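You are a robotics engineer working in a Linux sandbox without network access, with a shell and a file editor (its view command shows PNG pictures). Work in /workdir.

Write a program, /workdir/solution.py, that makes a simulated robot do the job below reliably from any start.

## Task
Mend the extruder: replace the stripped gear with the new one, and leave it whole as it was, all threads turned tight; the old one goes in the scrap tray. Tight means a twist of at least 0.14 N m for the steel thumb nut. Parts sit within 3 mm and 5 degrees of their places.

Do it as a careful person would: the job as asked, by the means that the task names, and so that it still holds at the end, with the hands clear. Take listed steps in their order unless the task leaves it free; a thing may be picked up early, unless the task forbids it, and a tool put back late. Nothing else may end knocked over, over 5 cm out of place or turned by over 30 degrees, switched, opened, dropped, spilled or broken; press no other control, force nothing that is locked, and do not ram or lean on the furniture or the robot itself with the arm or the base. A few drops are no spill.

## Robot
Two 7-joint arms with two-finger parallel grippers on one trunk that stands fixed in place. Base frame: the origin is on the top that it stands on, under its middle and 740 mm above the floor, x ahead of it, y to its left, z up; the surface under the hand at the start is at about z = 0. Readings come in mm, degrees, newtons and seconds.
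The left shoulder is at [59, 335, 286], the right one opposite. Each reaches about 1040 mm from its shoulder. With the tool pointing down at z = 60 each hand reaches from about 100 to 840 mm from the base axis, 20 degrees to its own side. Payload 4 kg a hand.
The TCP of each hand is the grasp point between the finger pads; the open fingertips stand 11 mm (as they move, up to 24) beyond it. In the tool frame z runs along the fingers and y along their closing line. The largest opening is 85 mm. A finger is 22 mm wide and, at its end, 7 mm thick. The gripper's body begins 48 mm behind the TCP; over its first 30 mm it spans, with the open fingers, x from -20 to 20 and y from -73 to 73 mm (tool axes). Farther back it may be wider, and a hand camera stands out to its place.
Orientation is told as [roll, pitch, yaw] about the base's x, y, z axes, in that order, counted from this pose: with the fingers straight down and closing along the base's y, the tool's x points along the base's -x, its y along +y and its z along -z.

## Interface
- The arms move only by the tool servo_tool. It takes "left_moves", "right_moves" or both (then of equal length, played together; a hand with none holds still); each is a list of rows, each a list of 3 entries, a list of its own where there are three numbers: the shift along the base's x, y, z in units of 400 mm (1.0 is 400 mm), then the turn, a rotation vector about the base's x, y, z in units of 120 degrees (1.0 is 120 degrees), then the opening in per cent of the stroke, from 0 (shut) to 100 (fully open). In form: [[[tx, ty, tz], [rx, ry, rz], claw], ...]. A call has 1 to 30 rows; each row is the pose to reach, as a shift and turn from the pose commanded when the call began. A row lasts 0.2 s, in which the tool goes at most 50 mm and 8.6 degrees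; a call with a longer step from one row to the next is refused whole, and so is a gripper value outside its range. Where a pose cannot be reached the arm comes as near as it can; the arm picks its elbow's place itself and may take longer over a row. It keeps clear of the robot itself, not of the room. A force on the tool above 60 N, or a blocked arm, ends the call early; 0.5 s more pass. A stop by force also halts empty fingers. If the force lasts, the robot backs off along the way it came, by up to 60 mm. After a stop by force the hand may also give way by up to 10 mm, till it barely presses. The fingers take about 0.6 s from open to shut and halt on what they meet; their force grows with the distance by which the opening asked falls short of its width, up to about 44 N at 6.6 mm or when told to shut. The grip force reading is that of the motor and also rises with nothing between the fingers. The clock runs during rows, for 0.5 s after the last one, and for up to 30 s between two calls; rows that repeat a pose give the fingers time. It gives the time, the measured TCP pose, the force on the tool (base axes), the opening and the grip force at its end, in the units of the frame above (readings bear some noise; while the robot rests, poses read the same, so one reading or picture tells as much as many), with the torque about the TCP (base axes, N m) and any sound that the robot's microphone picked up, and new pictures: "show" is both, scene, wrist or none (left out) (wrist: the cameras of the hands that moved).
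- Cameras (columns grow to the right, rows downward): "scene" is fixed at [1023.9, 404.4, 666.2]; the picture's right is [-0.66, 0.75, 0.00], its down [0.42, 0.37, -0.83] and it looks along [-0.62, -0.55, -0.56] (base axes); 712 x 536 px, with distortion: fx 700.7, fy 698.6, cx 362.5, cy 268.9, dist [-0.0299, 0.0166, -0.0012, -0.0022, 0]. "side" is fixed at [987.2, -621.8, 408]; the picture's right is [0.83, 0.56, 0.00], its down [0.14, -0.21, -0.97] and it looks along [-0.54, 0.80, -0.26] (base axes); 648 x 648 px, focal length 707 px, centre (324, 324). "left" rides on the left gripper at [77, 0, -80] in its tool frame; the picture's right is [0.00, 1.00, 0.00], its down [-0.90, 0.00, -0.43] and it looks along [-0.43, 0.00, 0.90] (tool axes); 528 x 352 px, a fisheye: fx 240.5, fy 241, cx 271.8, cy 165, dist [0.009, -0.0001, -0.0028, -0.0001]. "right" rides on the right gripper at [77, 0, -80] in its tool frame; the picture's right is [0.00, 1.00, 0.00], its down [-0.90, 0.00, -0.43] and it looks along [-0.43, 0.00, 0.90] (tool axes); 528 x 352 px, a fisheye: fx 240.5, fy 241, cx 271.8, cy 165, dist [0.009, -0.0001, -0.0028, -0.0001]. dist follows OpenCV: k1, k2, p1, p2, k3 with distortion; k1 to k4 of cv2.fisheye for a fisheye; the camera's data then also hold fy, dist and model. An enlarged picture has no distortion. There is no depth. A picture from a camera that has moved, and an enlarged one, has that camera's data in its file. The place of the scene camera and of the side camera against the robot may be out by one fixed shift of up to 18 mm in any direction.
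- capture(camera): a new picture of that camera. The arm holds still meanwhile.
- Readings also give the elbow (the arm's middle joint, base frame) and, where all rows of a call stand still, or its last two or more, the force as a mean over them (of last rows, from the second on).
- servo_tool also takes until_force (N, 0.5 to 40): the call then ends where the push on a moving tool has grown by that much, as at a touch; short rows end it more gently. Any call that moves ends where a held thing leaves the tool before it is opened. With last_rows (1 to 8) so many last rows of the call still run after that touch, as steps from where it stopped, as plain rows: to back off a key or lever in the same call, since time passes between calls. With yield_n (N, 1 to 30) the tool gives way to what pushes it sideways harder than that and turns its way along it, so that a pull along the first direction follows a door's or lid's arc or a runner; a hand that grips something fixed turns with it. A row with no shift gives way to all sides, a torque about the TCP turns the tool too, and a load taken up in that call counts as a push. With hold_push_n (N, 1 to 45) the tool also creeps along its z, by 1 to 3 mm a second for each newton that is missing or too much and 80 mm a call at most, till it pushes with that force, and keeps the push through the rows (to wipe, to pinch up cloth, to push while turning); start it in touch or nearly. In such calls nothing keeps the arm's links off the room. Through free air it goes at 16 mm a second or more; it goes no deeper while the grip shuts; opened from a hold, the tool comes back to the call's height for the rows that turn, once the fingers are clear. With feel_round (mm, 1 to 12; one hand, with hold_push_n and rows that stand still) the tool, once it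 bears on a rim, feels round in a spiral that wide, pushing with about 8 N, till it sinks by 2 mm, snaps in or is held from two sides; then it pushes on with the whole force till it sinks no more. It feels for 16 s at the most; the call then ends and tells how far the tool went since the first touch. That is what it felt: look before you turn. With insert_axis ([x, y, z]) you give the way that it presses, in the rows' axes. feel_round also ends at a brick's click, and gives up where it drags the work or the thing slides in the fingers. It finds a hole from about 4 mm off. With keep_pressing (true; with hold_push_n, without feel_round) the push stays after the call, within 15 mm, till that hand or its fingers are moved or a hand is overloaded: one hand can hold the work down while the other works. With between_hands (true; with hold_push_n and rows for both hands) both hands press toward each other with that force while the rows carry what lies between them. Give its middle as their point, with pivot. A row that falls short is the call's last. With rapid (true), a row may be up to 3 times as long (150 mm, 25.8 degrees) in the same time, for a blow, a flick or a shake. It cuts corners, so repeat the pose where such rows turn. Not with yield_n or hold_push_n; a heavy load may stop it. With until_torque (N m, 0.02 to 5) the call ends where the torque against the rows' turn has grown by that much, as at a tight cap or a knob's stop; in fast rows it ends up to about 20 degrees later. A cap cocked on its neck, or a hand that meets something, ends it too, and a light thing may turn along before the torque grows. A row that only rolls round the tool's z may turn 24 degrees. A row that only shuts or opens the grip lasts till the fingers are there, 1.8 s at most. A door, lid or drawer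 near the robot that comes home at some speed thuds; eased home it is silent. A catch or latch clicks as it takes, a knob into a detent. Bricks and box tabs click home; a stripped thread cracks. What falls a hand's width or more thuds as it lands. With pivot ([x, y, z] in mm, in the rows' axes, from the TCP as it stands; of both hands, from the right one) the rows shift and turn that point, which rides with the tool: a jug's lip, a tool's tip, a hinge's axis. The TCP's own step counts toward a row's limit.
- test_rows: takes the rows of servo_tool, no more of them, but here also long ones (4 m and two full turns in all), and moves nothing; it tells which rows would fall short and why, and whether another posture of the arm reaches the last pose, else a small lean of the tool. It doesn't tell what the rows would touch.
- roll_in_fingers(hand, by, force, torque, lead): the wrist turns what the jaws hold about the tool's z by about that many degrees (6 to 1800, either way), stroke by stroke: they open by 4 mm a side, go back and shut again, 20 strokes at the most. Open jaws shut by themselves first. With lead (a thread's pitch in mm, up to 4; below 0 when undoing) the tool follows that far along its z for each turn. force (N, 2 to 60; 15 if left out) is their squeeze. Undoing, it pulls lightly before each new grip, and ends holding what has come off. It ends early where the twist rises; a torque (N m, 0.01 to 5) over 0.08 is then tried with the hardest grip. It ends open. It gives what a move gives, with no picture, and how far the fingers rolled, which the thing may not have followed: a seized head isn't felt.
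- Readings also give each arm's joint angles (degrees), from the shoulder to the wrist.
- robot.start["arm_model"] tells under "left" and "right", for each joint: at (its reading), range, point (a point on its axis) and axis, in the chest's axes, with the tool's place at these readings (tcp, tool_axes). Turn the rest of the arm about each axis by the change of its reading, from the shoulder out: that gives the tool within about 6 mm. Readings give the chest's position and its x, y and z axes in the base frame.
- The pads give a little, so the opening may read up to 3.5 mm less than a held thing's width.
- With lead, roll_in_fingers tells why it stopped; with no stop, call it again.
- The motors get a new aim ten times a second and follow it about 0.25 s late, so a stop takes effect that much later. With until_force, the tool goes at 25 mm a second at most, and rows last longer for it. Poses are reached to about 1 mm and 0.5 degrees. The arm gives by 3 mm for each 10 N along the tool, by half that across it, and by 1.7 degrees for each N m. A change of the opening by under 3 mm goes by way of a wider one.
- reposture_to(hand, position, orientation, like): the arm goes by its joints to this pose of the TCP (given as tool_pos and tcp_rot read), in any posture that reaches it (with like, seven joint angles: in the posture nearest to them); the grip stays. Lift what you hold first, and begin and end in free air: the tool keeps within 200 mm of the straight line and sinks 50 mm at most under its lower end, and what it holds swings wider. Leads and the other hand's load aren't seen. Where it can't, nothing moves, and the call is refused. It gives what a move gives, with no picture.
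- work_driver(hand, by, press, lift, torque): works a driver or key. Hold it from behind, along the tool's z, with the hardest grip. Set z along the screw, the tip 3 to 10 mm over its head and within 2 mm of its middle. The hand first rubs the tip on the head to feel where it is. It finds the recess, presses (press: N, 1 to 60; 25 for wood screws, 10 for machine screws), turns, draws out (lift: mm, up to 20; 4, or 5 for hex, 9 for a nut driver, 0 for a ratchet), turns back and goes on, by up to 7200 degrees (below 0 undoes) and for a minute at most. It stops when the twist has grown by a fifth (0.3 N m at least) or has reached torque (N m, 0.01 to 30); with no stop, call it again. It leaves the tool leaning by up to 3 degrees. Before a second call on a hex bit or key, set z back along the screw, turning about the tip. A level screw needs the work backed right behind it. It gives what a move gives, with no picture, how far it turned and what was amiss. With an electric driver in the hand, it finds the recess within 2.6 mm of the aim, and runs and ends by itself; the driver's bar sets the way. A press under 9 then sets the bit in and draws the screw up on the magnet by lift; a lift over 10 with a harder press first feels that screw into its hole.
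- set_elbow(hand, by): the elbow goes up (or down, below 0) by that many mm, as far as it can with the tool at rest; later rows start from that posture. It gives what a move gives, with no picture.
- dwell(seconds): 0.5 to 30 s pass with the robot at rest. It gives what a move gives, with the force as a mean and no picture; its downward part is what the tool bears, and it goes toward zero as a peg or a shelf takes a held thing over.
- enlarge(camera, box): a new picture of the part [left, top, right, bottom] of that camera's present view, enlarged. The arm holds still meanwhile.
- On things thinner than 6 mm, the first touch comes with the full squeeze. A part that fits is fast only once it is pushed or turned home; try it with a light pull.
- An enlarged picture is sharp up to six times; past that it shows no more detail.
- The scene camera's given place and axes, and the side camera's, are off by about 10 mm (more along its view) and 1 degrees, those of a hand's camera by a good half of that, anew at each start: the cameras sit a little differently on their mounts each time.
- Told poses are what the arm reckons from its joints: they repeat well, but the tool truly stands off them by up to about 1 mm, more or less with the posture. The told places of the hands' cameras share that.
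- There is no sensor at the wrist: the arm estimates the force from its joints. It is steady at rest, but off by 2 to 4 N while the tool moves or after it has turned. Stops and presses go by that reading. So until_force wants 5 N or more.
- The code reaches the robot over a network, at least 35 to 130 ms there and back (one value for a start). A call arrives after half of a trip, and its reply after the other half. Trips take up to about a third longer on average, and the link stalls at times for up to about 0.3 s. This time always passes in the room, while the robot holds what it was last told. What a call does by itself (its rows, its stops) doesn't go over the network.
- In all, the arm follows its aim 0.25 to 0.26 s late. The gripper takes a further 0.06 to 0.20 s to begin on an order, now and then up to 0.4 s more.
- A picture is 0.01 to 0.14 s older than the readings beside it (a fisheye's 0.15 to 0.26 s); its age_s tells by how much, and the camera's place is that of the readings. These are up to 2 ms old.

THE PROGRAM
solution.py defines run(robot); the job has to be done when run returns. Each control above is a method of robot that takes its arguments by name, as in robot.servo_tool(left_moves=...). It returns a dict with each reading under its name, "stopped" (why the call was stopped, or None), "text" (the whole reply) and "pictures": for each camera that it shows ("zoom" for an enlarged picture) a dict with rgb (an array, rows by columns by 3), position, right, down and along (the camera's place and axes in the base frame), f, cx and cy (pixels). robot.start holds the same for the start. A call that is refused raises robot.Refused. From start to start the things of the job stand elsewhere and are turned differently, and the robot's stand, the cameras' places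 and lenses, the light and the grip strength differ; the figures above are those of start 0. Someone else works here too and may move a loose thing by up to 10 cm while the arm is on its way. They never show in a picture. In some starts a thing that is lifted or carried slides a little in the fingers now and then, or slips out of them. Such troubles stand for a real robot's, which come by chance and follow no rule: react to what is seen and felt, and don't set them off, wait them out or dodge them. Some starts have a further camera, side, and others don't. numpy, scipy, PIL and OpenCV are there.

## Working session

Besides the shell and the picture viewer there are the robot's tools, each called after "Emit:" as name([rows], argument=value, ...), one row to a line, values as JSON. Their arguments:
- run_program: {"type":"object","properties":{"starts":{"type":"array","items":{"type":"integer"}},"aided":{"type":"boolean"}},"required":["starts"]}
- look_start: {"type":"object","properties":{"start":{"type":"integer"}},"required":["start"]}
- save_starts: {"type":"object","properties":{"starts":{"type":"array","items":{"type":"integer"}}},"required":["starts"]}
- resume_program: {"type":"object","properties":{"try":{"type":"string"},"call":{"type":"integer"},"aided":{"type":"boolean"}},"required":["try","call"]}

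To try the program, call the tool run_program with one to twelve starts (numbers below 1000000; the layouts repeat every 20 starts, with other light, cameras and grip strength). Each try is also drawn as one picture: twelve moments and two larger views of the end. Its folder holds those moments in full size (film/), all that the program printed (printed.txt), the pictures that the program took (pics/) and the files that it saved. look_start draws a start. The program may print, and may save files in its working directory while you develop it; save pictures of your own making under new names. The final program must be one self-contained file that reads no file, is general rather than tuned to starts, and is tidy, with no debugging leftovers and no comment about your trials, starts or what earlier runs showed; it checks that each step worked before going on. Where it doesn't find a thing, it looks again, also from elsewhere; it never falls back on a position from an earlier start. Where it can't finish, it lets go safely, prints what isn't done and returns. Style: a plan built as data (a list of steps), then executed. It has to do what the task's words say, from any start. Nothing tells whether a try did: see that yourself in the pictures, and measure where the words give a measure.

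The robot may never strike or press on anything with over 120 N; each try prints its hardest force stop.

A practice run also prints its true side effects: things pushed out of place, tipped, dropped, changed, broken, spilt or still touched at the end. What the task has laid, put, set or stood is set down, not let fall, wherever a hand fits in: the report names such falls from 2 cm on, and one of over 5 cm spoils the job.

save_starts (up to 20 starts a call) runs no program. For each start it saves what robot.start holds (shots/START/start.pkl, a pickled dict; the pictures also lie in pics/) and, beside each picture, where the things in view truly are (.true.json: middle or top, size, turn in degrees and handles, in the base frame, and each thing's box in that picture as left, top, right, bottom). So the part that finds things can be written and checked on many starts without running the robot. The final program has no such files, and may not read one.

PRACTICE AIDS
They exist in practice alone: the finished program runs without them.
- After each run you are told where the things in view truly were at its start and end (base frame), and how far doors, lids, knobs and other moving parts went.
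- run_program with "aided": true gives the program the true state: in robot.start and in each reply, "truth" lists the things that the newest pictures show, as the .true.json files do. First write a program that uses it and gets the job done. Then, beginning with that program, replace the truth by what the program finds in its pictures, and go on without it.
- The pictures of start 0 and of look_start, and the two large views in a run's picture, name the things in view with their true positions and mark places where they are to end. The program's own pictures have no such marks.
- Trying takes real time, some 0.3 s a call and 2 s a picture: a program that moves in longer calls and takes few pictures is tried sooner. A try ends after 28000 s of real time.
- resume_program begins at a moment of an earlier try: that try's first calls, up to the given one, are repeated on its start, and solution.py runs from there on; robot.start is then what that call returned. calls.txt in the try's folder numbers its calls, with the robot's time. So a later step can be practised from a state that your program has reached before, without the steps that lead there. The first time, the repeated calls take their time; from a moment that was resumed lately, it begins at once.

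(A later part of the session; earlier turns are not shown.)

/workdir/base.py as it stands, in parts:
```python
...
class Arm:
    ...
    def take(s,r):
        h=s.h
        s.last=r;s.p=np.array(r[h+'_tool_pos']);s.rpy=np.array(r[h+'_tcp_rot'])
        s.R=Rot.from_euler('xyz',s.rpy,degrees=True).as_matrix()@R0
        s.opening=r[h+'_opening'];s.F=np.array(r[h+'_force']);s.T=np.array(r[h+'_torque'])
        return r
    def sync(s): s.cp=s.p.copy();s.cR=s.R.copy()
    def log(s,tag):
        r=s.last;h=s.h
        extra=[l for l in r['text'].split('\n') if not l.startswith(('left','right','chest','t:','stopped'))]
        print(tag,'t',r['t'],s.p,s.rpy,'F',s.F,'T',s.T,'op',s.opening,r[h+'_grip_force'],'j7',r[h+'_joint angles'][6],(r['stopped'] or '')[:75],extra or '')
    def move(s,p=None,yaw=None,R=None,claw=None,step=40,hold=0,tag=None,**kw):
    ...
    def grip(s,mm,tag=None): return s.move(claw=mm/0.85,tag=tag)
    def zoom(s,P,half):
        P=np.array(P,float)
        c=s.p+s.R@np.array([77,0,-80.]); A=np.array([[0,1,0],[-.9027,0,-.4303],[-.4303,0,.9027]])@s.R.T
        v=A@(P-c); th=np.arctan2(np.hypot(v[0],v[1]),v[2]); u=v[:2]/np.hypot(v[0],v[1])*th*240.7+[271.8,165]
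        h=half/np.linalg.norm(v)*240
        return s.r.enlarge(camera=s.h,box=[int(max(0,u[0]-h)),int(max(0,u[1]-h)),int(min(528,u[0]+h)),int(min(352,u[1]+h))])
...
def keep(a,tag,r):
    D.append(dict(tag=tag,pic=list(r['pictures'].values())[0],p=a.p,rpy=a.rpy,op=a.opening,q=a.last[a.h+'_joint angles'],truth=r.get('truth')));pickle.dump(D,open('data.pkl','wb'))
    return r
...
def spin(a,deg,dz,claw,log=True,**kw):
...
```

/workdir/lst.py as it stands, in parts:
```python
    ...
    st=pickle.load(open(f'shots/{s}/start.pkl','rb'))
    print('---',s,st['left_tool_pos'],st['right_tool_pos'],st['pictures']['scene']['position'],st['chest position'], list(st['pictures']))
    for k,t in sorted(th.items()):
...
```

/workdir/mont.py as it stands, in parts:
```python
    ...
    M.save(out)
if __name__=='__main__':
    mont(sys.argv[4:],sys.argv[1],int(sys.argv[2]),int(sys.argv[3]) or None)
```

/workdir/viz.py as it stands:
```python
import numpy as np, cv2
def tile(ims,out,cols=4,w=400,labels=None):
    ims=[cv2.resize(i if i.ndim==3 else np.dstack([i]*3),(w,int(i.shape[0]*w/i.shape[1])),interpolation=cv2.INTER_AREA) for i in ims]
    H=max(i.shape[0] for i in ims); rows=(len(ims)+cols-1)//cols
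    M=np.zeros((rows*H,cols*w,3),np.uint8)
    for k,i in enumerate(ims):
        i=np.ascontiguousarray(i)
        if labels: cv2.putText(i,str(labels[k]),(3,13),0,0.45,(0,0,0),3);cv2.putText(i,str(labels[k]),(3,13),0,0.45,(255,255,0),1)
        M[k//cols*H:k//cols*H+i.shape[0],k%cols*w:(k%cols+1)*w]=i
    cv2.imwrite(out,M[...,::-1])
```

Emit:
resume_program(try="008_start0", call=190, aided=true)

```text
start 0: the program ran to its end; ended at 663 s after 62 calls; force stops 0; side effects: none; picture: runs/009_start0/film.png
truly, at the start (base frame, mm): new gear middle [606.0, 15.0, 18.0], turned -72.0 degrees; gear housing middle [540.0, -1.0, 66.0], turned 90.0 degrees; housing cover middle [540.0, 0.0, 81.0], turned 90.0 degrees; steel thumb nut middle [554.0, -39.0, 92.0], turned 90.0 degrees; steel thumb nut middle [526.0, 39.0, 92.0], turned 90.0 degrees; scrap tray top [432.0, 20.0, 13.0], turned 66.0 degrees; extruder leaflet middle [246.0, 30.0, 133.0], turned 86.0 degrees; scrap tray middle [432.0, 20.0, 20.0], turned 66.0 degrees; extruder motor middle [540.0, 0.0, 53.0], turned 90.0 degrees; extruder project board middle [540.0, 0.0, 25.0], turned 90.0 degrees; blue t-shirt middle [323.0, 473.0, 34.0], its own corners (two of the hem, then the upper outer ends) [[324.0, 542.0, 2.0], [323.0, 486.0, 1.0], [230.0, 445.0, 1.0], [405.0, 532.0, 5.0]], the middle of its top edge [318.0, 382.0, 2.0], 21% lying open; yellow patch plug middle [438.0, -378.0, 14.0], turned 90.0 degrees; yellow patch lead middle [305.0, -378.0, 12.0]
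truly, at the end (base frame, mm): new gear middle [540.0, 12.0, 66.0], turned 21.0 degrees; gear housing middle [541.0, -1.0, 66.0], turned 90.0 degrees; housing cover middle [540.0, 0.0, 82.0], turned 90.0 degrees; steel thumb nut middle [554.0, -39.0, 96.0], turned 142.0 degrees; steel thumb nut middle [540.0, -110.0, 16.0], turned -148.0 degrees; stripped gear middle [432.0, 20.0, 22.0], turned 92.0 degrees; scrap tray top [432.0, 20.0, 13.0], turned 66.0 degrees; extruder motor middle [541.0, 0.0, 53.0], turned 90.0 degrees; extruder project board middle [540.0, 0.0, 25.0], turned 90.0 degrees; scrap tray middle [432.0, 20.0, 20.0], turned 66.0 degrees; extruder leaflet middle [246.0, 30.0, 133.0], turned 86.0 degrees; blue t-shirt middle [323.0, 473.0, 34.0], its own corners (two of the hem, then the upper outer ends) [[324.0, 542.0, 2.0], [323.0, 486.0, 1.0], [230.0, 445.0, 1.0], [405.0, 532.0, 5.0]], the middle of its top edge [318.0, 382.0, 2.0], 21% lying open; yellow patch plug middle [438.0, -378.0, 14.0], turned 90.0 degrees; yellow patch lead middle [305.0, -378.0, 12.0]
and): the torque grew by the amount asked; the com 
       b nut [554.0, -40.0, 96.0] 20.0 0 [90.0, 103.0]       motor [541.0, -1.0, 53.0] 90.0 0 [13.0, 93.0]
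stopped in row 5 (right hand): the torque grew by the amount asked; the commanded pose is now the measured one
spin t 632.9 [554.1 -39.5 116.7] [  0.    0.2 -14. ] F [-1.4  0.   0.4] T [-0.13 -0.03  0.04] op 22.1 16.1 j7 108.4 stopped in row 3 (right hand): the torque grew by the amount asked; the com 
       b nut [554.0, -39.0, 96.0] -19.0 0 [90.0, 103.0]       motor [541.0, 0.0, 53.0] 90.0 0 [13.0, 93.0]
stopped in row 3 (right hand): the torque grew by the amount asked; the commanded pose is now the measured one
spin t 650.5 [554.1 -39.  116.5] [ -0.1   0.1 -41.3] F [-1.8  0.8  0.5] T [-0.13  0.07  0.18] op 21.1 12.4 j7 91.3 stopped in row 5 (right hand): the torque grew by the amount asked; the com 
       b nut [554.0, -39.0, 96.0] -86.0 0 [89.0, 103.0]       motor [540.0, 0.0, 53.0] 89.0 0 [13.0, 93.0]
stopped in row 5 (right hand): the torque grew by the amount asked; the commanded pose is now the measured one
spin t 651.7 [554.2 -39.3 116.4] [  0.    0.3 -44.2] F [-2.5  1.8 -0.1] T [-0.05  0.06  0.27] op 21.1 41.2 j7 88.9  
       b nut [554.0, -39.0, 96.0] -89.0 0 [89.0, 102.0]       motor [540.0, 0.0, 53.0] 89.0 0 [13.0, 93.0]
spin t 652.6 [554.2 -39.4 116.3] [  0.    0.3 -47.3] F [-2.5  1.6  1. ] T [-0.2   0.09  0.37] op 21.1 41.0 j7 86.2  
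       b nut [554.0, -39.0, 96.0] -92.0 0 [89.0, 102.0]       motor [540.0, 0.0, 53.0] 89.0 0 [13.0, 93.0]
spin t 653.4 [554.2 -39.4 116.3] [  0.1   0.3 -50.2] F [-2.1  1.4  0.2] T [-0.19  0.19  0.36] op 21.1 41.8 j7 83.7  
       b nut [554.0, -39.0, 96.0] -95.0 0 [89.0, 102.0]       motor [540.0, 0.0, 53.0] 89.0 0 [13.0, 93.0]
spin t 654.2 [554.2 -39.4 116.3] [  0.1   0.4 -53.2] F [-1.8  1.4  0.3] T [-0.11  0.2   0.24] op 21.1 41.3 j7 81.1  
       b nut [554.0, -39.0, 96.0] -98.0 0 [89.0, 102.0]       motor [540.0, 0.0, 53.0] 89.0 0 [13.0, 93.0]
open t 655.5 [554.2 -39.5 116.2] [  0.1   0.3 -53.2] F [-1.7  2.   0.2] T [-0.14  0.2   0.21] op 30.4 0.0 j7 81.1  
       b nut [554.0, -39.0, 96.0] -98.0 0 [89.0, 102.0]       motor [540.0, 0.0, 53.0] 89.0 0 [13.0, 93.0]
roll t 663.4 [554.1 -38.6 115.9] [   0.    -0.1 -173.2] F [-3.8  1.3  1.3] T [-0.01  0.47  0.51] op 32.3 0.1 j7 -22.1  ['fingers rolled: 120.0', 'strokes: 2']
None
       b nut [554.0, -39.0, 96.0] 142.0 0 [89.0, 102.0]       motor [541.0, 0.0, 53.0] 90.0 0 [13.0, 93.0]
171.13505911827087
```

```bash
cd /workdir; head -22 runs/009_start0/printed.txt
```

```text
above t 541.8 [555.1 -39.1 120.7] [ 0.1  0.  24.9] F [ 0.9  0.6 -0.2] T [ 0.14 -0.19 -0.63] op 22.1 43.8 j7 143.8  
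       b nut [555.0, -39.0, 97.0] -159.0 0 [91.0, 104.0]       motor [540.0, 0.0, 53.0] 91.0 0 [13.0, 93.0]
touch t 543.5 [555.1 -39.2 120.7] [ 0.2 -0.1 24.9] F [-0.6  0.   0. ] T [0.15 0.09 0.  ] op 22.1 43.6 j7 143.8 stopped in row 5 (right hand): the force on the tool changed by as much as  
       b nut [555.0, -39.0, 97.0] -159.0 0 [91.0, 104.0]       motor [540.0, 0.0, 53.0] 91.0 0 [13.0, 93.0]
push t 545.1 [555.1 -39.1 120.6] [ 0.2 -0.1 25. ] F [-1.8 -1.2  4.9] T [0.17 0.12 0.  ] op 22.1 43.9 j7 143.8  
       b nut [555.0, -39.0, 97.0] -159.0 0 [91.0, 104.0]       motor [540.0, 0.0, 53.0] 91.0 0 [13.0, 93.0]
spin t 553.7 [554.7 -38.7 120. ] [ 0.1 -0.1 85.4] F [-2.   2.2  3.4] T [-0.18  0.68  0.56] op 22.1 43.7 j7 -115.2  
       b nut [555.0, -39.0, 97.0] -99.0 0 [90.0, 103.0]       motor [540.0, 0.0, 53.0] 90.0 0 [13.0, 93.0]
pull t 555.0 [554.7 -38.8 120. ] [ 0.3 -0.1 85.3] F [-2.   3.6 -0.1] T [-0.27  0.8   0.62] op 22.1 43.6 j7 -115.2  
       b nut [555.0, -39.0, 97.0] -99.0 0 [90.0, 103.0]       motor [541.0, 0.0, 53.0] 90.0 0 [13.0, 93.0]
spin t 564.8 [554.5 -39.2 116. ] [ -0.1   0.1 -27. ] F [-3.8  2.5  0.2] T [-0.48 -0.29  0.29] op 22.1 16.4 j7 101.8 stopped in row 4 (right hand): the torque grew by the amount asked; the com 
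       b nut [555.0, -39.0, 96.0] -151.0 0 [90.0, 103.0]       motor [541.0, 0.0, 53.0] 90.0 0 [13.0, 93.0]
stopped in row 4 (right hand): the torque grew by the amount asked; the commanded pose is now the measured one
spin t 581.3 [554.1 -39.1 118.7] [  0.1   0.2 -16.8] F [-1.3 -0.2  1.2] T [-0.16 -0.16  0.11] op 22.1 16.5 j7 103.6 stopped in row 4 (right hand): the torque grew by the amount asked; the com 
       b nut [555.0, -39.0, 96.0] 168.0 0 [90.0, 103.0]       motor [541.0, 0.0, 53.0] 90.0 0 [13.0, 93.0]
stopped in row 4 (right hand): the torque grew by the amount asked; the commanded pose is now the measured one
spin t 598.7 [554.2 -38.9 118.8] [  0.    0.3 -52. ] F [-2.8  2.2 -0.4] T [-0.64  0.12  0.21] op 21.6 15.3 j7 87.2 stopped in row 6 (right hand): the torque grew by the amount asked; the com 
       b nut [555.0, -39.0, 96.0] 89.0 0 [90.0, 103.0]       motor [541.0, 0.0, 53.0] 90.0 0 [13.0, 93.0]
stopped in row 6 (right hand): the torque grew by the amount asked; the commanded pose is now the measured one
spin t 615.6 [553.8 -39.1 117.6] [  0.    0.  -44.9] F [-1.4  1.9 -0.3] T [-0.09  0.24  0.2 ] op 22.1 17.2 j7 94.3 stopped in row 5 (right hand): the torque grew by the amount asked; the com 
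       b nut [554.0, -40.0, 96.0] 20.0 0 [90.0, 103.0]       motor [541.0, -1.0, 53.0] 90.0 0 [13.0, 93.0]
stopped in row 5 (right hand): the torque grew by the amount asked; the commanded pose is now the measured one
```

```bash
cd /workdir; cat base.py > solution.py; cat >> solution.py <<'E'
def run(robot):
    t0=time.time()
    a=Arm(robot,'right');a.claw=0
    E=np.array([540.,0,0]);S=E+[14,-39,0]
    def nut(tag='n'):
        r=keep(a,tag,a.zoom(a.p+[0,0,-20],25))
        for t in r['truth']:
            if 'nut' in t['name'] and t['centre'][2]>50 or 'motor' in t['name']: print('      ',t['name'][-5:],t['centre'],t['yaw'],t['tilt'],t['foot_top_z'],end='')
        print()
    a.move(S+[1,0,130],hold=1,tag='above');nut()
    a.move(yaw=25,hold=1,tag='above');nut()
    for z in (126,123,122,121,119,117):
        a.move(S+[1,0,z],hold=1,tag='above');nut()
        if a.F[2]>3: break
    spin(a,-300,-0.667,0);nut()
    p=a.cp.copy();a.move(p+[0,0,3],hold=2,tag='pull');nut();a.move(p)
    z=116
    for k in range(6):
        spin(a,300,0,36,log=False)
        if k==0: a.move([S[0],S[1],z],yaw=25)
        spin(a,-300,-.667,22,log=k==5)
    nut()
    spin(a,200,0,36)
    a.take(robot.roll_in_fingers(hand='right',by=720,torque=0.25,lead=0.8));a.sync();a.log('roll');print(a.last['stopped']);nut()
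    a.take(robot.roll_in_fingers(hand='right',by=720,torque=0.4,lead=0.8));a.sync();a.log('roll');print(a.last['stopped']);nut()
    a.claw=40
    a.move([S[0],S[1],112],yaw=-90,tag='re')
    spin(a,-40,0,22);nut()
    a.grip(30,tag='open');a.grip(0,tag='shut')
    for k in range(5):
        spin(a,-4,0,0);nut()
    a.grip(30,tag='open');nut()
    print(time.time()-t0)
E
```

```text
(no output)
```

Emit:
resume_program(try="008_start0", call=190, aided=true)

```text
start 0: the program ran to its end; ended at 668 s after 55 calls; force stops 0; side effects: none; picture: runs/010_start0/film.png
truly, at the start (base frame, mm): new gear middle [606.0, 15.0, 18.0], turned -72.0 degrees; gear housing middle [540.0, -1.0, 66.0], turned 90.0 degrees; housing cover middle [540.0, 0.0, 81.0], turned 90.0 degrees; steel thumb nut middle [554.0, -39.0, 92.0], turned 90.0 degrees; steel thumb nut middle [526.0, 39.0, 92.0], turned 90.0 degrees; scrap tray top [432.0, 20.0, 13.0], turned 66.0 degrees; extruder leaflet middle [246.0, 30.0, 133.0], turned 86.0 degrees; scrap tray middle [432.0, 20.0, 20.0], turned 66.0 degrees; extruder motor middle [540.0, 0.0, 53.0], turned 90.0 degrees; extruder project board middle [540.0, 0.0, 25.0], turned 90.0 degrees; blue t-shirt middle [323.0, 473.0, 34.0], its own corners (two of the hem, then the upper outer ends) [[324.0, 542.0, 2.0], [323.0, 486.0, 1.0], [230.0, 445.0, 1.0], [405.0, 532.0, 5.0]], the middle of its top edge [318.0, 382.0, 2.0], 21% lying open; yellow patch plug middle [438.0, -378.0, 14.0], turned 90.0 degrees; yellow patch lead middle [305.0, -378.0, 12.0]
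truly, at the end (base frame, mm): gear housing middle [541.0, -1.0, 66.0], turned 89.0 degrees; housing cover middle [541.0, 0.0, 81.0], turned 89.0 degrees; steel thumb nut middle [554.0, -40.0, 92.0], turned 144.0 degrees; steel thumb nut middle [540.0, -110.0, 16.0], turned -148.0 degrees; stripped gear middle [432.0, 20.0, 22.0], turned 92.0 degrees; scrap tray top [432.0, 20.0, 13.0], turned 66.0 degrees; extruder motor middle [540.0, 0.0, 53.0], turned 89.0 degrees; extruder project board middle [540.0, 0.0, 25.0], turned 90.0 degrees; scrap tray middle [432.0, 20.0, 20.0], turned 66.0 degrees; extruder leaflet middle [246.0, 30.0, 133.0], turned 86.0 degrees; blue t-shirt middle [323.0, 473.0, 34.0], its own corners (two of the hem, then the upper outer ends) [[324.0, 542.0, 2.0], [323.0, 486.0, 1.0], [230.0, 445.0, 1.0], [405.0, 532.0, 5.0]], the middle of its top edge [318.0, 382.0, 2.0], 21% lying open; yellow patch plug middle [438.0, -378.0, 14.0], turned 90.0 degrees; yellow patch lead middle [305.0, -378.0, 12.0]
he wrist rose to the torque asked for ['fingers rolled: 72.0', 'strokes: 3']
the twist at the wrist rose to the torque asked for
       b nut [554.0, -39.0, 92.0] 166.0 0 [86.0, 99.0]       motor [540.0, -1.0, 53.0] 90.0 0 [13.0, 93.0]
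roll t 652.3 [554.1 -39.9 113.6] [ -0.2   0.3 160.5] F [-0.2  1.1 -0.2] T [0.01 0.15 0.06] op 32.3 0.0 j7 -62.0 the twist at the wrist rose to the torque asked for ['fingers rolled: 11.0', 'strokes: 2']
the twist at the wrist rose to the torque asked for
       b nut [554.0, -39.0, 92.0] 148.0 0 [86.0, 99.0]       motor [540.0, 0.0, 53.0] 90.0 0 [13.0, 93.0]
re t 655.8 [553.6 -39.2 111. ] [  0.3  -0.1 -90. ] F [1.3 1.4 1.9] T [-0.06  0.17 -0.13] op 33.6 0.2 j7 32.8  
spin t 658.1 [553.8 -38.9 111. ] [   0.2    0.1 -129.9] F [0.9 1.1 2.1] T [0.02 0.08 0.28] op 21.6 15.4 j7 8.6  
       b nut [553.0, -39.0, 93.0] 146.0 0 [86.0, 99.0]       motor [540.0, 0.0, 53.0] 89.0 0 [13.0, 93.0]
open t 659.9 [553.7 -39.  112. ] [   0.2    0.1 -129.9] F [0.8 0.9 1.9] T [-0.12  0.27  0.2 ] op 30.1 0.0 j7 8.6  
shut t 660.9 [554.  -39.  111.5] [   0.3    0.2 -129.9] F [0.9 0.7 3.1] T [-0.11  0.13  0.22] op 21.6 44.2 j7 8.6  
spin t 661.7 [554.  -38.9 111.2] [   0.1   -0.2 -133.6] F [1.2 0.1 2. ] T [0.06 0.26 0.32] op 21.6 43.7 j7 5.6  
       b nut [553.0, -40.0, 92.0] 146.0 0 [86.0, 99.0]       motor [540.0, 0.0, 53.0] 89.0 0 [13.0, 93.0]
spin t 662.5 [554. -39. 111.] [   0.1   -0.2 -137.7] F [ 0.6 -0.1  1.8] T [0.08 0.32 0.31] op 21.1 44.4 j7 2.1  
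       b nut [553.0, -40.0, 92.0] 146.0 0 [86.0, 99.0]       motor [540.0, 0.0, 53.0] 89.0 0 [13.0, 93.0]
spin t 664.1 [554.  -39.  110.9] [   0.    -0.2 -141.4] F [1.1 0.6 1.8] T [0.05 0.22 0.32] op 21.1 43.8 j7 -1.0  
       b nut [553.0, -40.0, 92.0] 145.0 0 [86.0, 99.0]       motor [540.0, 0.0, 53.0] 89.0 0 [13.0, 93.0]
spin t 664.9 [553.8 -39.2 110.9] [   0.    -0.3 -145.3] F [0.6 0.5 0. ] T [-0.05  0.3   0.52] op 21.6 43.4 j7 -4.2  
       b nut [553.0, -40.0, 92.0] 145.0 0 [86.0, 99.0]       motor [540.0, 0.0, 53.0] 89.0 0 [13.0, 93.0]
spin t 665.8 [553.6 -39.3 110.9] [  -0.1   -0.3 -149.1] F [ 0.8  0.1 -0.6] T [0.14 0.46 0.55] op 21.6 43.8 j7 -7.5  
       b nut [553.0, -39.0, 92.0] 144.0 0 [86.0, 99.0]       motor [540.0, 0.0, 53.0] 89.0 0 [13.0, 93.0]
open t 667.6 [554.  -39.3 111. ] [   0.     0.  -150.1] F [0.4 0.5 2.3] T [0.06 0.31 0.1 ] op 30.4 0.2 j7 -8.4  
       b nut [554.0, -40.0, 92.0] 144.0 0 [86.0, 99.0]       motor [540.0, 0.0, 53.0] 89.0 0 [13.0, 93.0]
219.73114848136902
```

```bash
cd /workdir; head -24 runs/010_start0/printed.txt | cut -c1-110
```

```text
above t 541.2 [555.7 -38.9 130.4] [ 0.1  0.5 -0.2] F [ 1.6 -1.  -2. ] T [ 0.09 -0.33 -0.4 ] op 22.1 43.9 j7 12
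       b nut [555.0, -39.0, 107.0] 177.0 0 [101.0, 114.0]       motor [540.0, 0.0, 53.0] 90.0 0 [13.0, 93.0]
above t 542.8 [555.5 -39.  130.1] [ 0.  -0.1 25.4] F [ 4.  -1.7  0.8] T [ 0.23 -0.06 -0.45] op 22.1 43.6 j7 14
       b nut [555.0, -39.0, 107.0] -158.0 1 [100.0, 113.0]       motor [540.0, 0.0, 53.0] 90.0 0 [13.0, 93.0]
above t 543.8 [555.5 -38.8 126.3] [-0.1 -0.1 25.3] F [ 3.7 -1.5  1.6] T [ 0.25 -0.04 -0.48] op 22.1 43.8 j7 14
       b nut [555.0, -39.0, 103.0] -158.0 1 [96.0, 110.0]       motor [540.0, 0.0, 53.0] 90.0 0 [13.0, 93.0]
above t 544.9 [555.3 -38.9 122.9] [ 0.  -0.1 25.3] F [ 3.1 -1.6  1.2] T [ 0.31 -0.27 -0.56] op 22.1 44.0 j7 14
       b nut [555.0, -39.0, 100.0] -158.0 1 [93.0, 106.0]       motor [540.0, 0.0, 53.0] 90.0 0 [13.0, 93.0]
above t 545.9 [555.1 -39.  122.1] [ 0.  -0.1 25.3] F [ 2.3 -1.   0.9] T [ 0.17 -0.23 -0.43] op 22.1 43.9 j7 14
       b nut [555.0, -39.0, 99.0] -158.0 0 [92.0, 105.0]       motor [540.0, 0.0, 53.0] 91.0 0 [13.0, 93.0]
above t 546.9 [555.1 -38.8 120.5] [-0.1 -0.1 25.3] F [ 1.4 -1.4  0.6] T [ 0.15 -0.25 -0.44] op 22.1 43.2 j7 14
       b nut [555.0, -39.0, 97.0] -158.0 0 [91.0, 104.0]       motor [540.0, 0.0, 53.0] 91.0 0 [13.0, 93.0]
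above t 547.9 [555.1 -38.8 120.4] [-0.1 -0.1 25.3] F [ 1.3 -1.5  3.4] T [ 0.09 -0.25 -0.41] op 22.1 43.2 j7 14
       b nut [555.0, -39.0, 97.0] -158.0 0 [91.0, 104.0]       motor [540.0, 0.0, 53.0] 91.0 0 [13.0, 93.0]
spin t 552.9 [555.  -38.7 119.9] [ 0.2  0.1 85.2] F [-3.6  2.6  5. ] T [-0.15 -0.01 -0.17] op 22.1 44.2 j7 -91
       b nut [555.0, -39.0, 97.0] -98.0 0 [90.0, 103.0]       motor [540.0, 0.0, 53.0] 91.0 0 [13.0, 93.0]
pull t 554.2 [555.  -39.  119.9] [ 0.2 -0.1 85.1] F [-1.7  4.4 -0.9] T [-0.17 -0.03 -0.18] op 22.1 43.2 j7 -91
       b nut [555.0, -39.0, 97.0] -98.0 0 [90.0, 103.0]       motor [540.0, 0.0, 53.0] 91.0 0 [13.0, 93.0]
spin t 621.1 [554.3 -38.9 111.6] [ 0.  -0.1 85.4] F [0.3 2.2 1.4] T [-0.08 -0.03  0.08] op 21.6 15.0 j7 -90.8 
       b nut [554.0, -39.0, 93.0] -100.0 0 [86.0, 99.0]       motor [541.0, 0.0, 53.0] 90.0 0 [13.0, 93.0]
spin t 625.5 [554.4 -38.6 112.7] [  0.2  -0.2 -74.9] F [ 1.2 -1.3  0.7] T [0.34 0.13 0.  ] op 30.7 0.1 j7 44.9
roll t 640.5 [554.6 -39.5 113. ] [   0.     0.2 -179. ] F [0.5 0.3 1.1] T [0.05 0.35 0.07] op 33.3 0.0 j7 -45.
the twist at the wrist rose to the torque asked for
       b nut [554.0, -39.0, 92.0] 166.0 0 [86.0, 99.0]       motor [540.0, -1.0, 53.0] 90.0 0 [13.0, 93.0]
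```

```bash
cd /workdir
cat > v0.py <<'E'
import numpy as np, cv2, pickle
from scipy.spatial.transform import Rotation as Rot
from scipy.optimize import least_squares
np.set_printoptions(precision=2,suppress=True,linewidth=200)
def proj(pic,m,P):
    A=np.array([pic['right'],pic['down'],pic['along']])
    v=((P-pic['position'])@A.T-m[:3])@Rot.from_rotvec(m[3:6],degrees=True).as_matrix()
    f=pic['f']*(1+(m[6] if len(m)>6 else 0)/100)
    return v[...,:2]/v[...,2:]*f+[pic['cx']-.5,pic['cy']-.5]
def ortho(pic,m,c,z,hx,hy,res):
    X,Y=np.meshgrid(np.arange(-hx,hx+1e-6,res),np.arange(-hy,hy+1e-6,res),indexing='ij')
    u=proj(pic,m,np.dstack([X+c[0],Y+c[1],X*0+z])).astype('f')
    return cv2.remap(pic['rgb'],u[...,0],u[...,1],cv2.INTER_CUBIC)
def rect(a,b,z,n=24):
    t=np.linspace(-.85,.85,n);o=np.ones(n)
    P=np.vstack([np.c_[a*o,b*t,z*o],np.c_[-a*o,b*t,z*o],np.c_[a*t,b*o,z*o],np.c_[a*t,-b*o,z*o]])
    N=np.repeat([[1,0,0],[-1,0,0],[0,1,0],[0,-1,0]],n,0)
    return P,N
def edges(pic,m,P,N,rng):
    u=proj(pic,m,P);t=proj(pic,m,P+np.cross(N,[0,0,1])*.1)-u;t/=np.linalg.norm(t,axis=1)[:,None];n=np.c_[t[:,1],-t[:,0]]
    s=np.arange(-rng,rng+.1,.5)
    g=(u[:,None]+n[:,None]*s[:,None]).astype('f')
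    im=cv2.GaussianBlur(pic['rgb'].astype('f'),(0,0),1)
    pr=cv2.remap(im,g[...,0],g[...,1],cv2.INTER_CUBIC)
    d=np.linalg.norm(pr[:,2:]-pr[:,:-2],axis=2);k=np.clip(d.argmax(1),1,d.shape[1]-2);i=np.arange(len(k))
    a,b,c=d[i,k-1],d[i,k],d[i,k+1];o=s[k+1]+.5*np.clip(.5*(a-c)/(a-2*b+c-1e-9),-1,1)
    return u+n*o[:,None],n
def calib(pics,E,focal=False):
    m=np.zeros(6);obs=[]
    for pic in pics:
        o=ortho(pic,m,E,86,35,50,.5).astype('f')[...,:2].sum(2);o=np.log(o+30)
        T=np.zeros((45,109),'f');T[10:-10,10:-10]=1
        r=cv2.matchTemplate(o,T,cv2.TM_CCOEFF_NORMED);i,j=np.unravel_index(r.argmax(),r.shape)
        x=np.array([(i+22)*.5-35+E[0],(j+54)*.5-50+E[1],0,0,0,0])
        P,N=rect(6,22,0)
        W=lambda x:P@Rot.from_rotvec(x[3:],degrees=True).as_matrix().T+x[:3]+[0,0,86]
        for rng in (12,5,3):
            q,n=edges(pic,m,W(x),N,rng)
            x=least_squares(lambda x:np.r_[((proj(pic,m,W(x))-q)*n).sum(1),x[3:5]],x,loss='cauchy',f_scale=.5).x
        obs.append((q,n))
    def res(x):
        P,_=rect(x[11],x[12],0)
        W=P@Rot.from_euler('z',x[10],degrees=True).as_matrix().T+x[7:10]
        r=[((proj(pic,x[:7]+np.r_[x[13+6*k:19+6*k],0],W)-q)*n).sum(1) for k,(pic,(q,n)) in enumerate(zip(pics,obs))]
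        return np.r_[np.concatenate(r),x[:3]/6,x[3:6]/.6,x[6]/(1 if focal else .001),x[13:]/np.tile([.15,.15,.15,.03,.03,.03],len(pics))]
    s=least_squares(res,np.r_[np.zeros(7),E[0],E[1],86,0,6,22,np.zeros(6*len(pics))],loss='soft_l1')
    return s.x,s
if __name__=='__main__':
  for s in (3,4,5,11,17):
    D=pickle.load(open(f'runs/006_start{s}/data.pkl','rb'))
    E=np.array([t for t in D[0]['truth'] if 'motor' in t['name']][0]['centre'])
    for focal in (0,1):
        x,r=calib([d['pic'] for d in D if d['tag'][:3]=='cal'],E,focal)
        print(s,x[:7],x[7:10]-[E[0],E[1],0],x[10:13],round(r.cost,1),np.abs(x[13:].reshape(-1,6)).max(0))
    print('  sd',np.sqrt(np.diag(np.linalg.inv(r.jac.T@r.jac)))[:13])
E
python3 v0.py
```

```text
3 [-0.79 -2.93 -1.3  -0.07 -0.28 -0.1   0.  ] [ 0.44 -0.41 80.64] [ 0.07  6.09 22.  ] 2.6 [0.06 0.05 0.04 0.01 0.01 0.  ]
3 [-0.79 -2.94 -1.31 -0.07 -0.28 -0.1   0.02] [ 0.44 -0.41 80.61] [ 0.07  6.09 22.  ] 2.6 [0.06 0.05 0.04 0.01 0.01 0.  ]
  sd [0.91 2.82 5.7  0.15 0.32 0.2  0.92 0.08 0.08 6.49 0.24 0.03 0.07]
4 [ 0.3   5.8   3.23  0.45 -0.43 -0.13  0.  ] [ 0.65 -0.28 88.94] [-0.18  6.09 22.09] 12.4 [0.1  0.16 0.11 0.01 0.01 0.01]
4 [ 0.3   5.74  3.21  0.45 -0.44 -0.13  0.09] [ 0.65 -0.28 88.81] [-0.18  6.09 22.09] 12.4 [0.1  0.16 0.11 0.01 0.01 0.01]
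  sd [0.88 3.29 6.75 0.15 0.34 0.19 0.92 0.08 0.08 7.61 0.25 0.03 0.08]
5 [-4.79  2.06  1.73 -0.03 -0.36  0.27 -0.  ] [-0.66 -0.83 87.1 ] [ 0.19  6.09 22.07] 8.0 [0.12 0.26 0.19 0.02 0.01 0.  ]
5 [-4.79  2.13  1.76 -0.03 -0.37  0.27 -0.12] [-0.66 -0.83 87.26] [ 0.19  6.09 22.07] 7.9 [0.12 0.26 0.19 0.02 0.01 0.  ]
  sd [0.85 2.82 5.77 0.15 0.32 0.19 0.93 0.09 0.08 6.54 0.24 0.03 0.09]
11 [ 7.58 -4.92 -2.1   0.43 -0.02 -0.18 -0.  ] [-0.15  0.27 86.66] [-0.07  6.13 22.07] 6.3 [0.1  0.21 0.07 0.02 0.01 0.  ]
11 [ 7.57 -4.83 -2.08  0.43 -0.02 -0.18 -0.13] [-0.15  0.27 86.86] [-0.07  6.13 22.07] 6.3 [0.1  0.21 0.07 0.02 0.01 0.  ]
  sd [0.81 3.03 6.14 0.14 0.29 0.2  0.92 0.09 0.08 6.98 0.24 0.03 0.08]
17 [-1.18 -3.27 -2.04  0.06  0.03  0.49  0.  ] [-0.09  0.35 78.17] [-0.47  6.15 22.16] 4.9 [0.18 0.08 0.1  0.01 0.01 0.  ]
17 [-1.18 -3.29 -2.05  0.06  0.03  0.49  0.03] [-0.09  0.35 78.12] [-0.47  6.15 22.16] 4.9 [0.18 0.08 0.1  0.01 0.01 0.  ]
  sd [0.9  2.92 5.92 0.15 0.31 0.2  0.93 0.08 0.08 6.74 0.25 0.03 0.08]
```

```bash
cd /workdir; sed -i 's/x\[:3\]\/6,x\[3:6\]\/.6,/x[:3]\/6,(x[9]-86.1)\/.01,x[3:6]\/.6,/' v0.py; cat > t1.py <<'E'
from v0 import *
import viz
R0=np.diag([-1.,1,-1])
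L=[];A=[];M={};ims=[]
for s in (3,4,5,11,17):
    D=pickle.load(open(f'runs/006_start{s}/data.pkl','rb'))
    for d in D:
        R=Rot.from_euler('xyz',d['rpy'],degrees=True).as_matrix()@R0;p=d['pic']
        L.append(R.T@(p['position']-d['p']));A.append(np.array([p['right'],p['down'],p['along']])@R)
print(np.mean(L,0),np.std(L,0));np.set_printoptions(precision=4);print(np.mean(A,0),np.std(A,0));np.set_printoptions(precision=2)
c0=np.array([77,0,-80.]);A0=Rot.from_matrix(np.mean(A,0)).as_matrix()
for s in (3,4,5,11,17):
    D=pickle.load(open(f'runs/006_start{s}/data.pkl','rb'))
    E=np.array([t for t in D[0]['truth'] if 'motor' in t['name']][0]['centre'])
    x,r=calib([d['pic'] for d in D if d['tag'][:3]=='cal' or d['tag']=='overz'],E)
    print(s,x[:6],x[7:10]-[E[0],E[1],0],x[10:13],round(r.cost,1),np.abs(x[13:].reshape(-1,6)).max(0));M[s]=x[:6]
    d=D[-1];p=dict(d['pic'],position=c0,right=A0[0],down=A0[1],along=A0[2])
    Z,Y=np.meshgrid(np.arange(30,-20,-.1),np.arange(-35,35,.1),indexing='ij')
    u=proj(p,x[:6],np.dstack([Z*0+11,Y,Z])).astype('f');o=cv2.remap(p['rgb'],u[...,0],u[...,1],cv2.INTER_CUBIC)
    for y in (-d['op']/2,d['op']/2): o[::4,int(round((y+35)*10))]=(0,255,0)
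    for z in (20,0,-10): o[(30-z)*10,::4]=(0,255,0)
    ims.append(o);print(d['op'])
print('  sd',np.sqrt(np.diag(np.linalg.inv(r.jac.T@r.jac)))[:13])
pickle.dump(M,open('mounts.pkl','wb'))
viz.tile(ims,'/tmp/m.png',3,700)
E
python3 t1.py
```

```text
[ 76.96  -0.03 -80.37] [0.49 0.37 0.24]
[[-0.0003  1.      0.0001]
 [-0.9027 -0.0003 -0.4304]
 [-0.4304 -0.0003  0.9027]] [[0.0011 0.     0.0009]
 [0.0004 0.001  0.0008]
 [0.0008 0.001  0.0004]]
3 [-0.57 -0.41 -6.9  -0.01 -0.36 -0.11] [ 0.47 -0.41 86.1 ] [ 0.06  6.11 22.09] 7.3 [0.07 0.12 0.07 0.02 0.01 0.  ]
41.9
4 [ 0.89  4.54  5.28  0.42 -0.66 -0.18] [ 0.67 -0.27 86.1 ] [-0.19  6.12 22.17] 18.3 [0.13 0.25 0.1  0.01 0.01 0.01]
42.4
5 [-5.55  1.75  2.11  0.01 -0.09  0.34] [-0.65 -0.85 86.1 ] [ 0.18  6.11 22.15] 11.0 [0.13 0.25 0.28 0.02 0.01 0.  ]
42.4
11 [ 7.37 -5.12 -2.35  0.43  0.07 -0.15] [-0.12  0.26 86.1 ] [-0.08  6.17 22.18] 10.4 [0.1  0.34 0.09 0.02 0.01 0.  ]
42.4
17 [-1.32 -0.28 -9.27 -0.08  0.08  0.52] [-0.08  0.35 86.1 ] [-0.48  6.16 22.17] 7.9 [0.15 0.08 0.1  0.01 0.01 0.  ]
42.4
  sd [0.68 0.32 0.5  0.11 0.24 0.19 0.   0.08 0.08 0.01 0.25 0.02 0.07]
```

View /tmp/m.png

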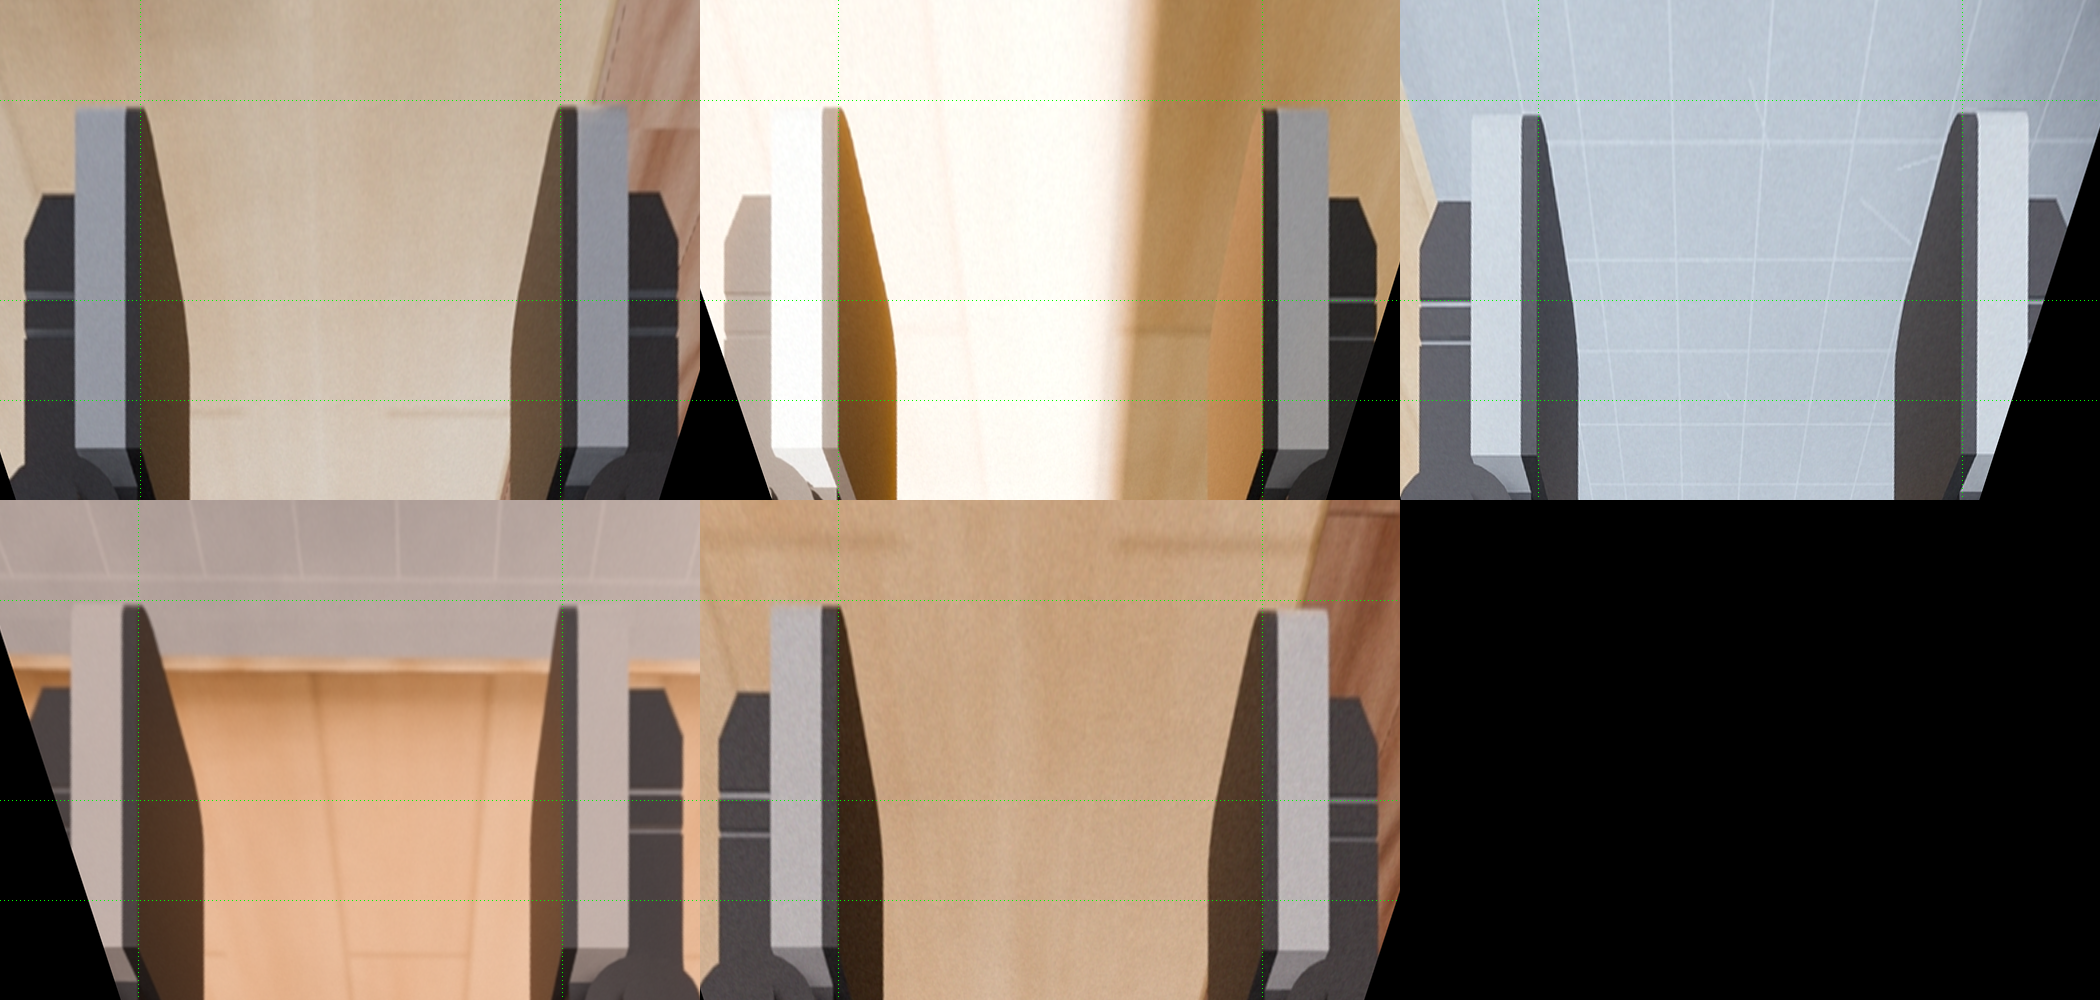

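```bash
cd /workdir; cat > t2.py <<'E'
from v0 import *
import viz,json
from PIL import Image
R0=np.diag([-1.,1,-1]);A0=np.array([[0,1,0],[-.90265,0,-.43037],[-.43037,0,.90265]])
def Ryaw(y): return Rot.from_euler('z',y,degrees=True).as_matrix()@R0
for s in (3,11):
    D=pickle.load(open(f'runs/006_start{s}/data.pkl','rb'))
    E=np.array([t for t in D[0]['truth'] if 'motor' in t['name']][0]['centre']);E[2]=0
    for d,(yaw,dd,z) in zip(D[2:],[(0,45,165),(0,0,135),(-90,10,150),(-179,45,165),(-179,0,135),(-260,10,150)]):
        p=d['pic'];R=np.array([p['right'],p['down'],p['along']]).T@A0;P=E+Ryaw(yaw)@[-dd,0,0]+[0,0,z]
        print(p['position']-R@[77,0,-80]-P,d['p']-P,Rot.from_matrix(R@Ryaw(yaw).T).as_rotvec(degrees=True))
def load(f):
    p={k:(np.array(v) if isinstance(v,list) else v) for k,v in json.load(open(f+'.json')).items()};p['rgb']=np.array(Image.open(f+'.png').convert('RGB'));return p
x,r=calib([load(f'runs/003_start0/pics/00{k}_zoom') for k in (3,6,8)],[540,0]);print(x[:13])
D=pickle.load(open(f'runs/008_start0/data.pkl','rb'))
x,r=calib([d['pic'] for d in D if d['tag']=='cover_on'],[540,0]);print(x[:13])
m=x[:6];M=pickle.load(open('mounts.pkl','rb'));M[0]=m;pickle.dump(M,open('mounts.pkl','wb'))
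ims=[]
for i,c,z,h in [(23,(611,-151),18,50),(15,(606,133.3),31,50),(3,(540,0),55,50),(6,(540,0),55,50),(22,(540,0),77,50),(27,(540,0),86,50)]:
    o=ortho(D[i]['pic'],m,c,z,35,55,.125)
    for k in range(-50,51,10): o[::6,(k+55)*8]=(0,255,0)
    for k in range(-30,31,10): o[(k+35)*8,::6]=(0,255,0)
    ims.append(o)
viz.tile(ims,'/tmp/m.png',2,881)
E
python3 t2.py
```

```text
[-0.03 -0.82  0.89] [-0.5 -0.1  0.7] [ 0.03  0.02 -0.05]
[ 0.32 -0.55  0.34] [-0.3  0.  -0.3] [-0.01  0.12  0.05]
[ 0.07 -0.28  0.39] [-0.2  0.3  0.1] [-0.06  0.26 -0.19]
[ 0.46 -0.98  0.63] [ 0.09 -0.41  0.3 ] [ 0.16  0.17 -0.04]
[ 0.35 -0.7   0.46] [ 0.  -0.4  0. ] [ 0.15  0.19 -0.03]
[ 0.22 -0.87  0.84] [-0.26 -0.65  0.2 ] [ 0.13 -0.11  0.15]
[-0.27  0.19  0.52] [ 0.1 -0.2  0.1] [ 0.09 -0.09 -0.03]
[-0.08  0.5   0.71] [ 0.3 -0.   0.3] [ 0.03 -0.01 -0.04]
[-0.35  0.34 -0.14] [-0.2  0.  -0.3] [ 0.03 -0.03  0.07]
[-0.44  0.61  0.45] [-0.01  0.49  0.3 ] [ 0.07 -0.11  0.17]
[-0.46  0.76  0.38] [ 0.   0.5 -0.1] [ 0.04 -0.09  0.2 ]
[-0.48  0.88  0.27] [0.14 0.55 0.2 ] [-0.   -0.13 -0.06]
[  5.11  -3.85  -0.56  -0.35   0.61   0.19   0.   540.75  -0.51  86.1   -0.46   6.59  23.76]
[  5.08  -0.14  19.47   1.95  -0.01   0.2   -0.   539.28   0.58  86.1   -0.15   5.79  20.67]
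```

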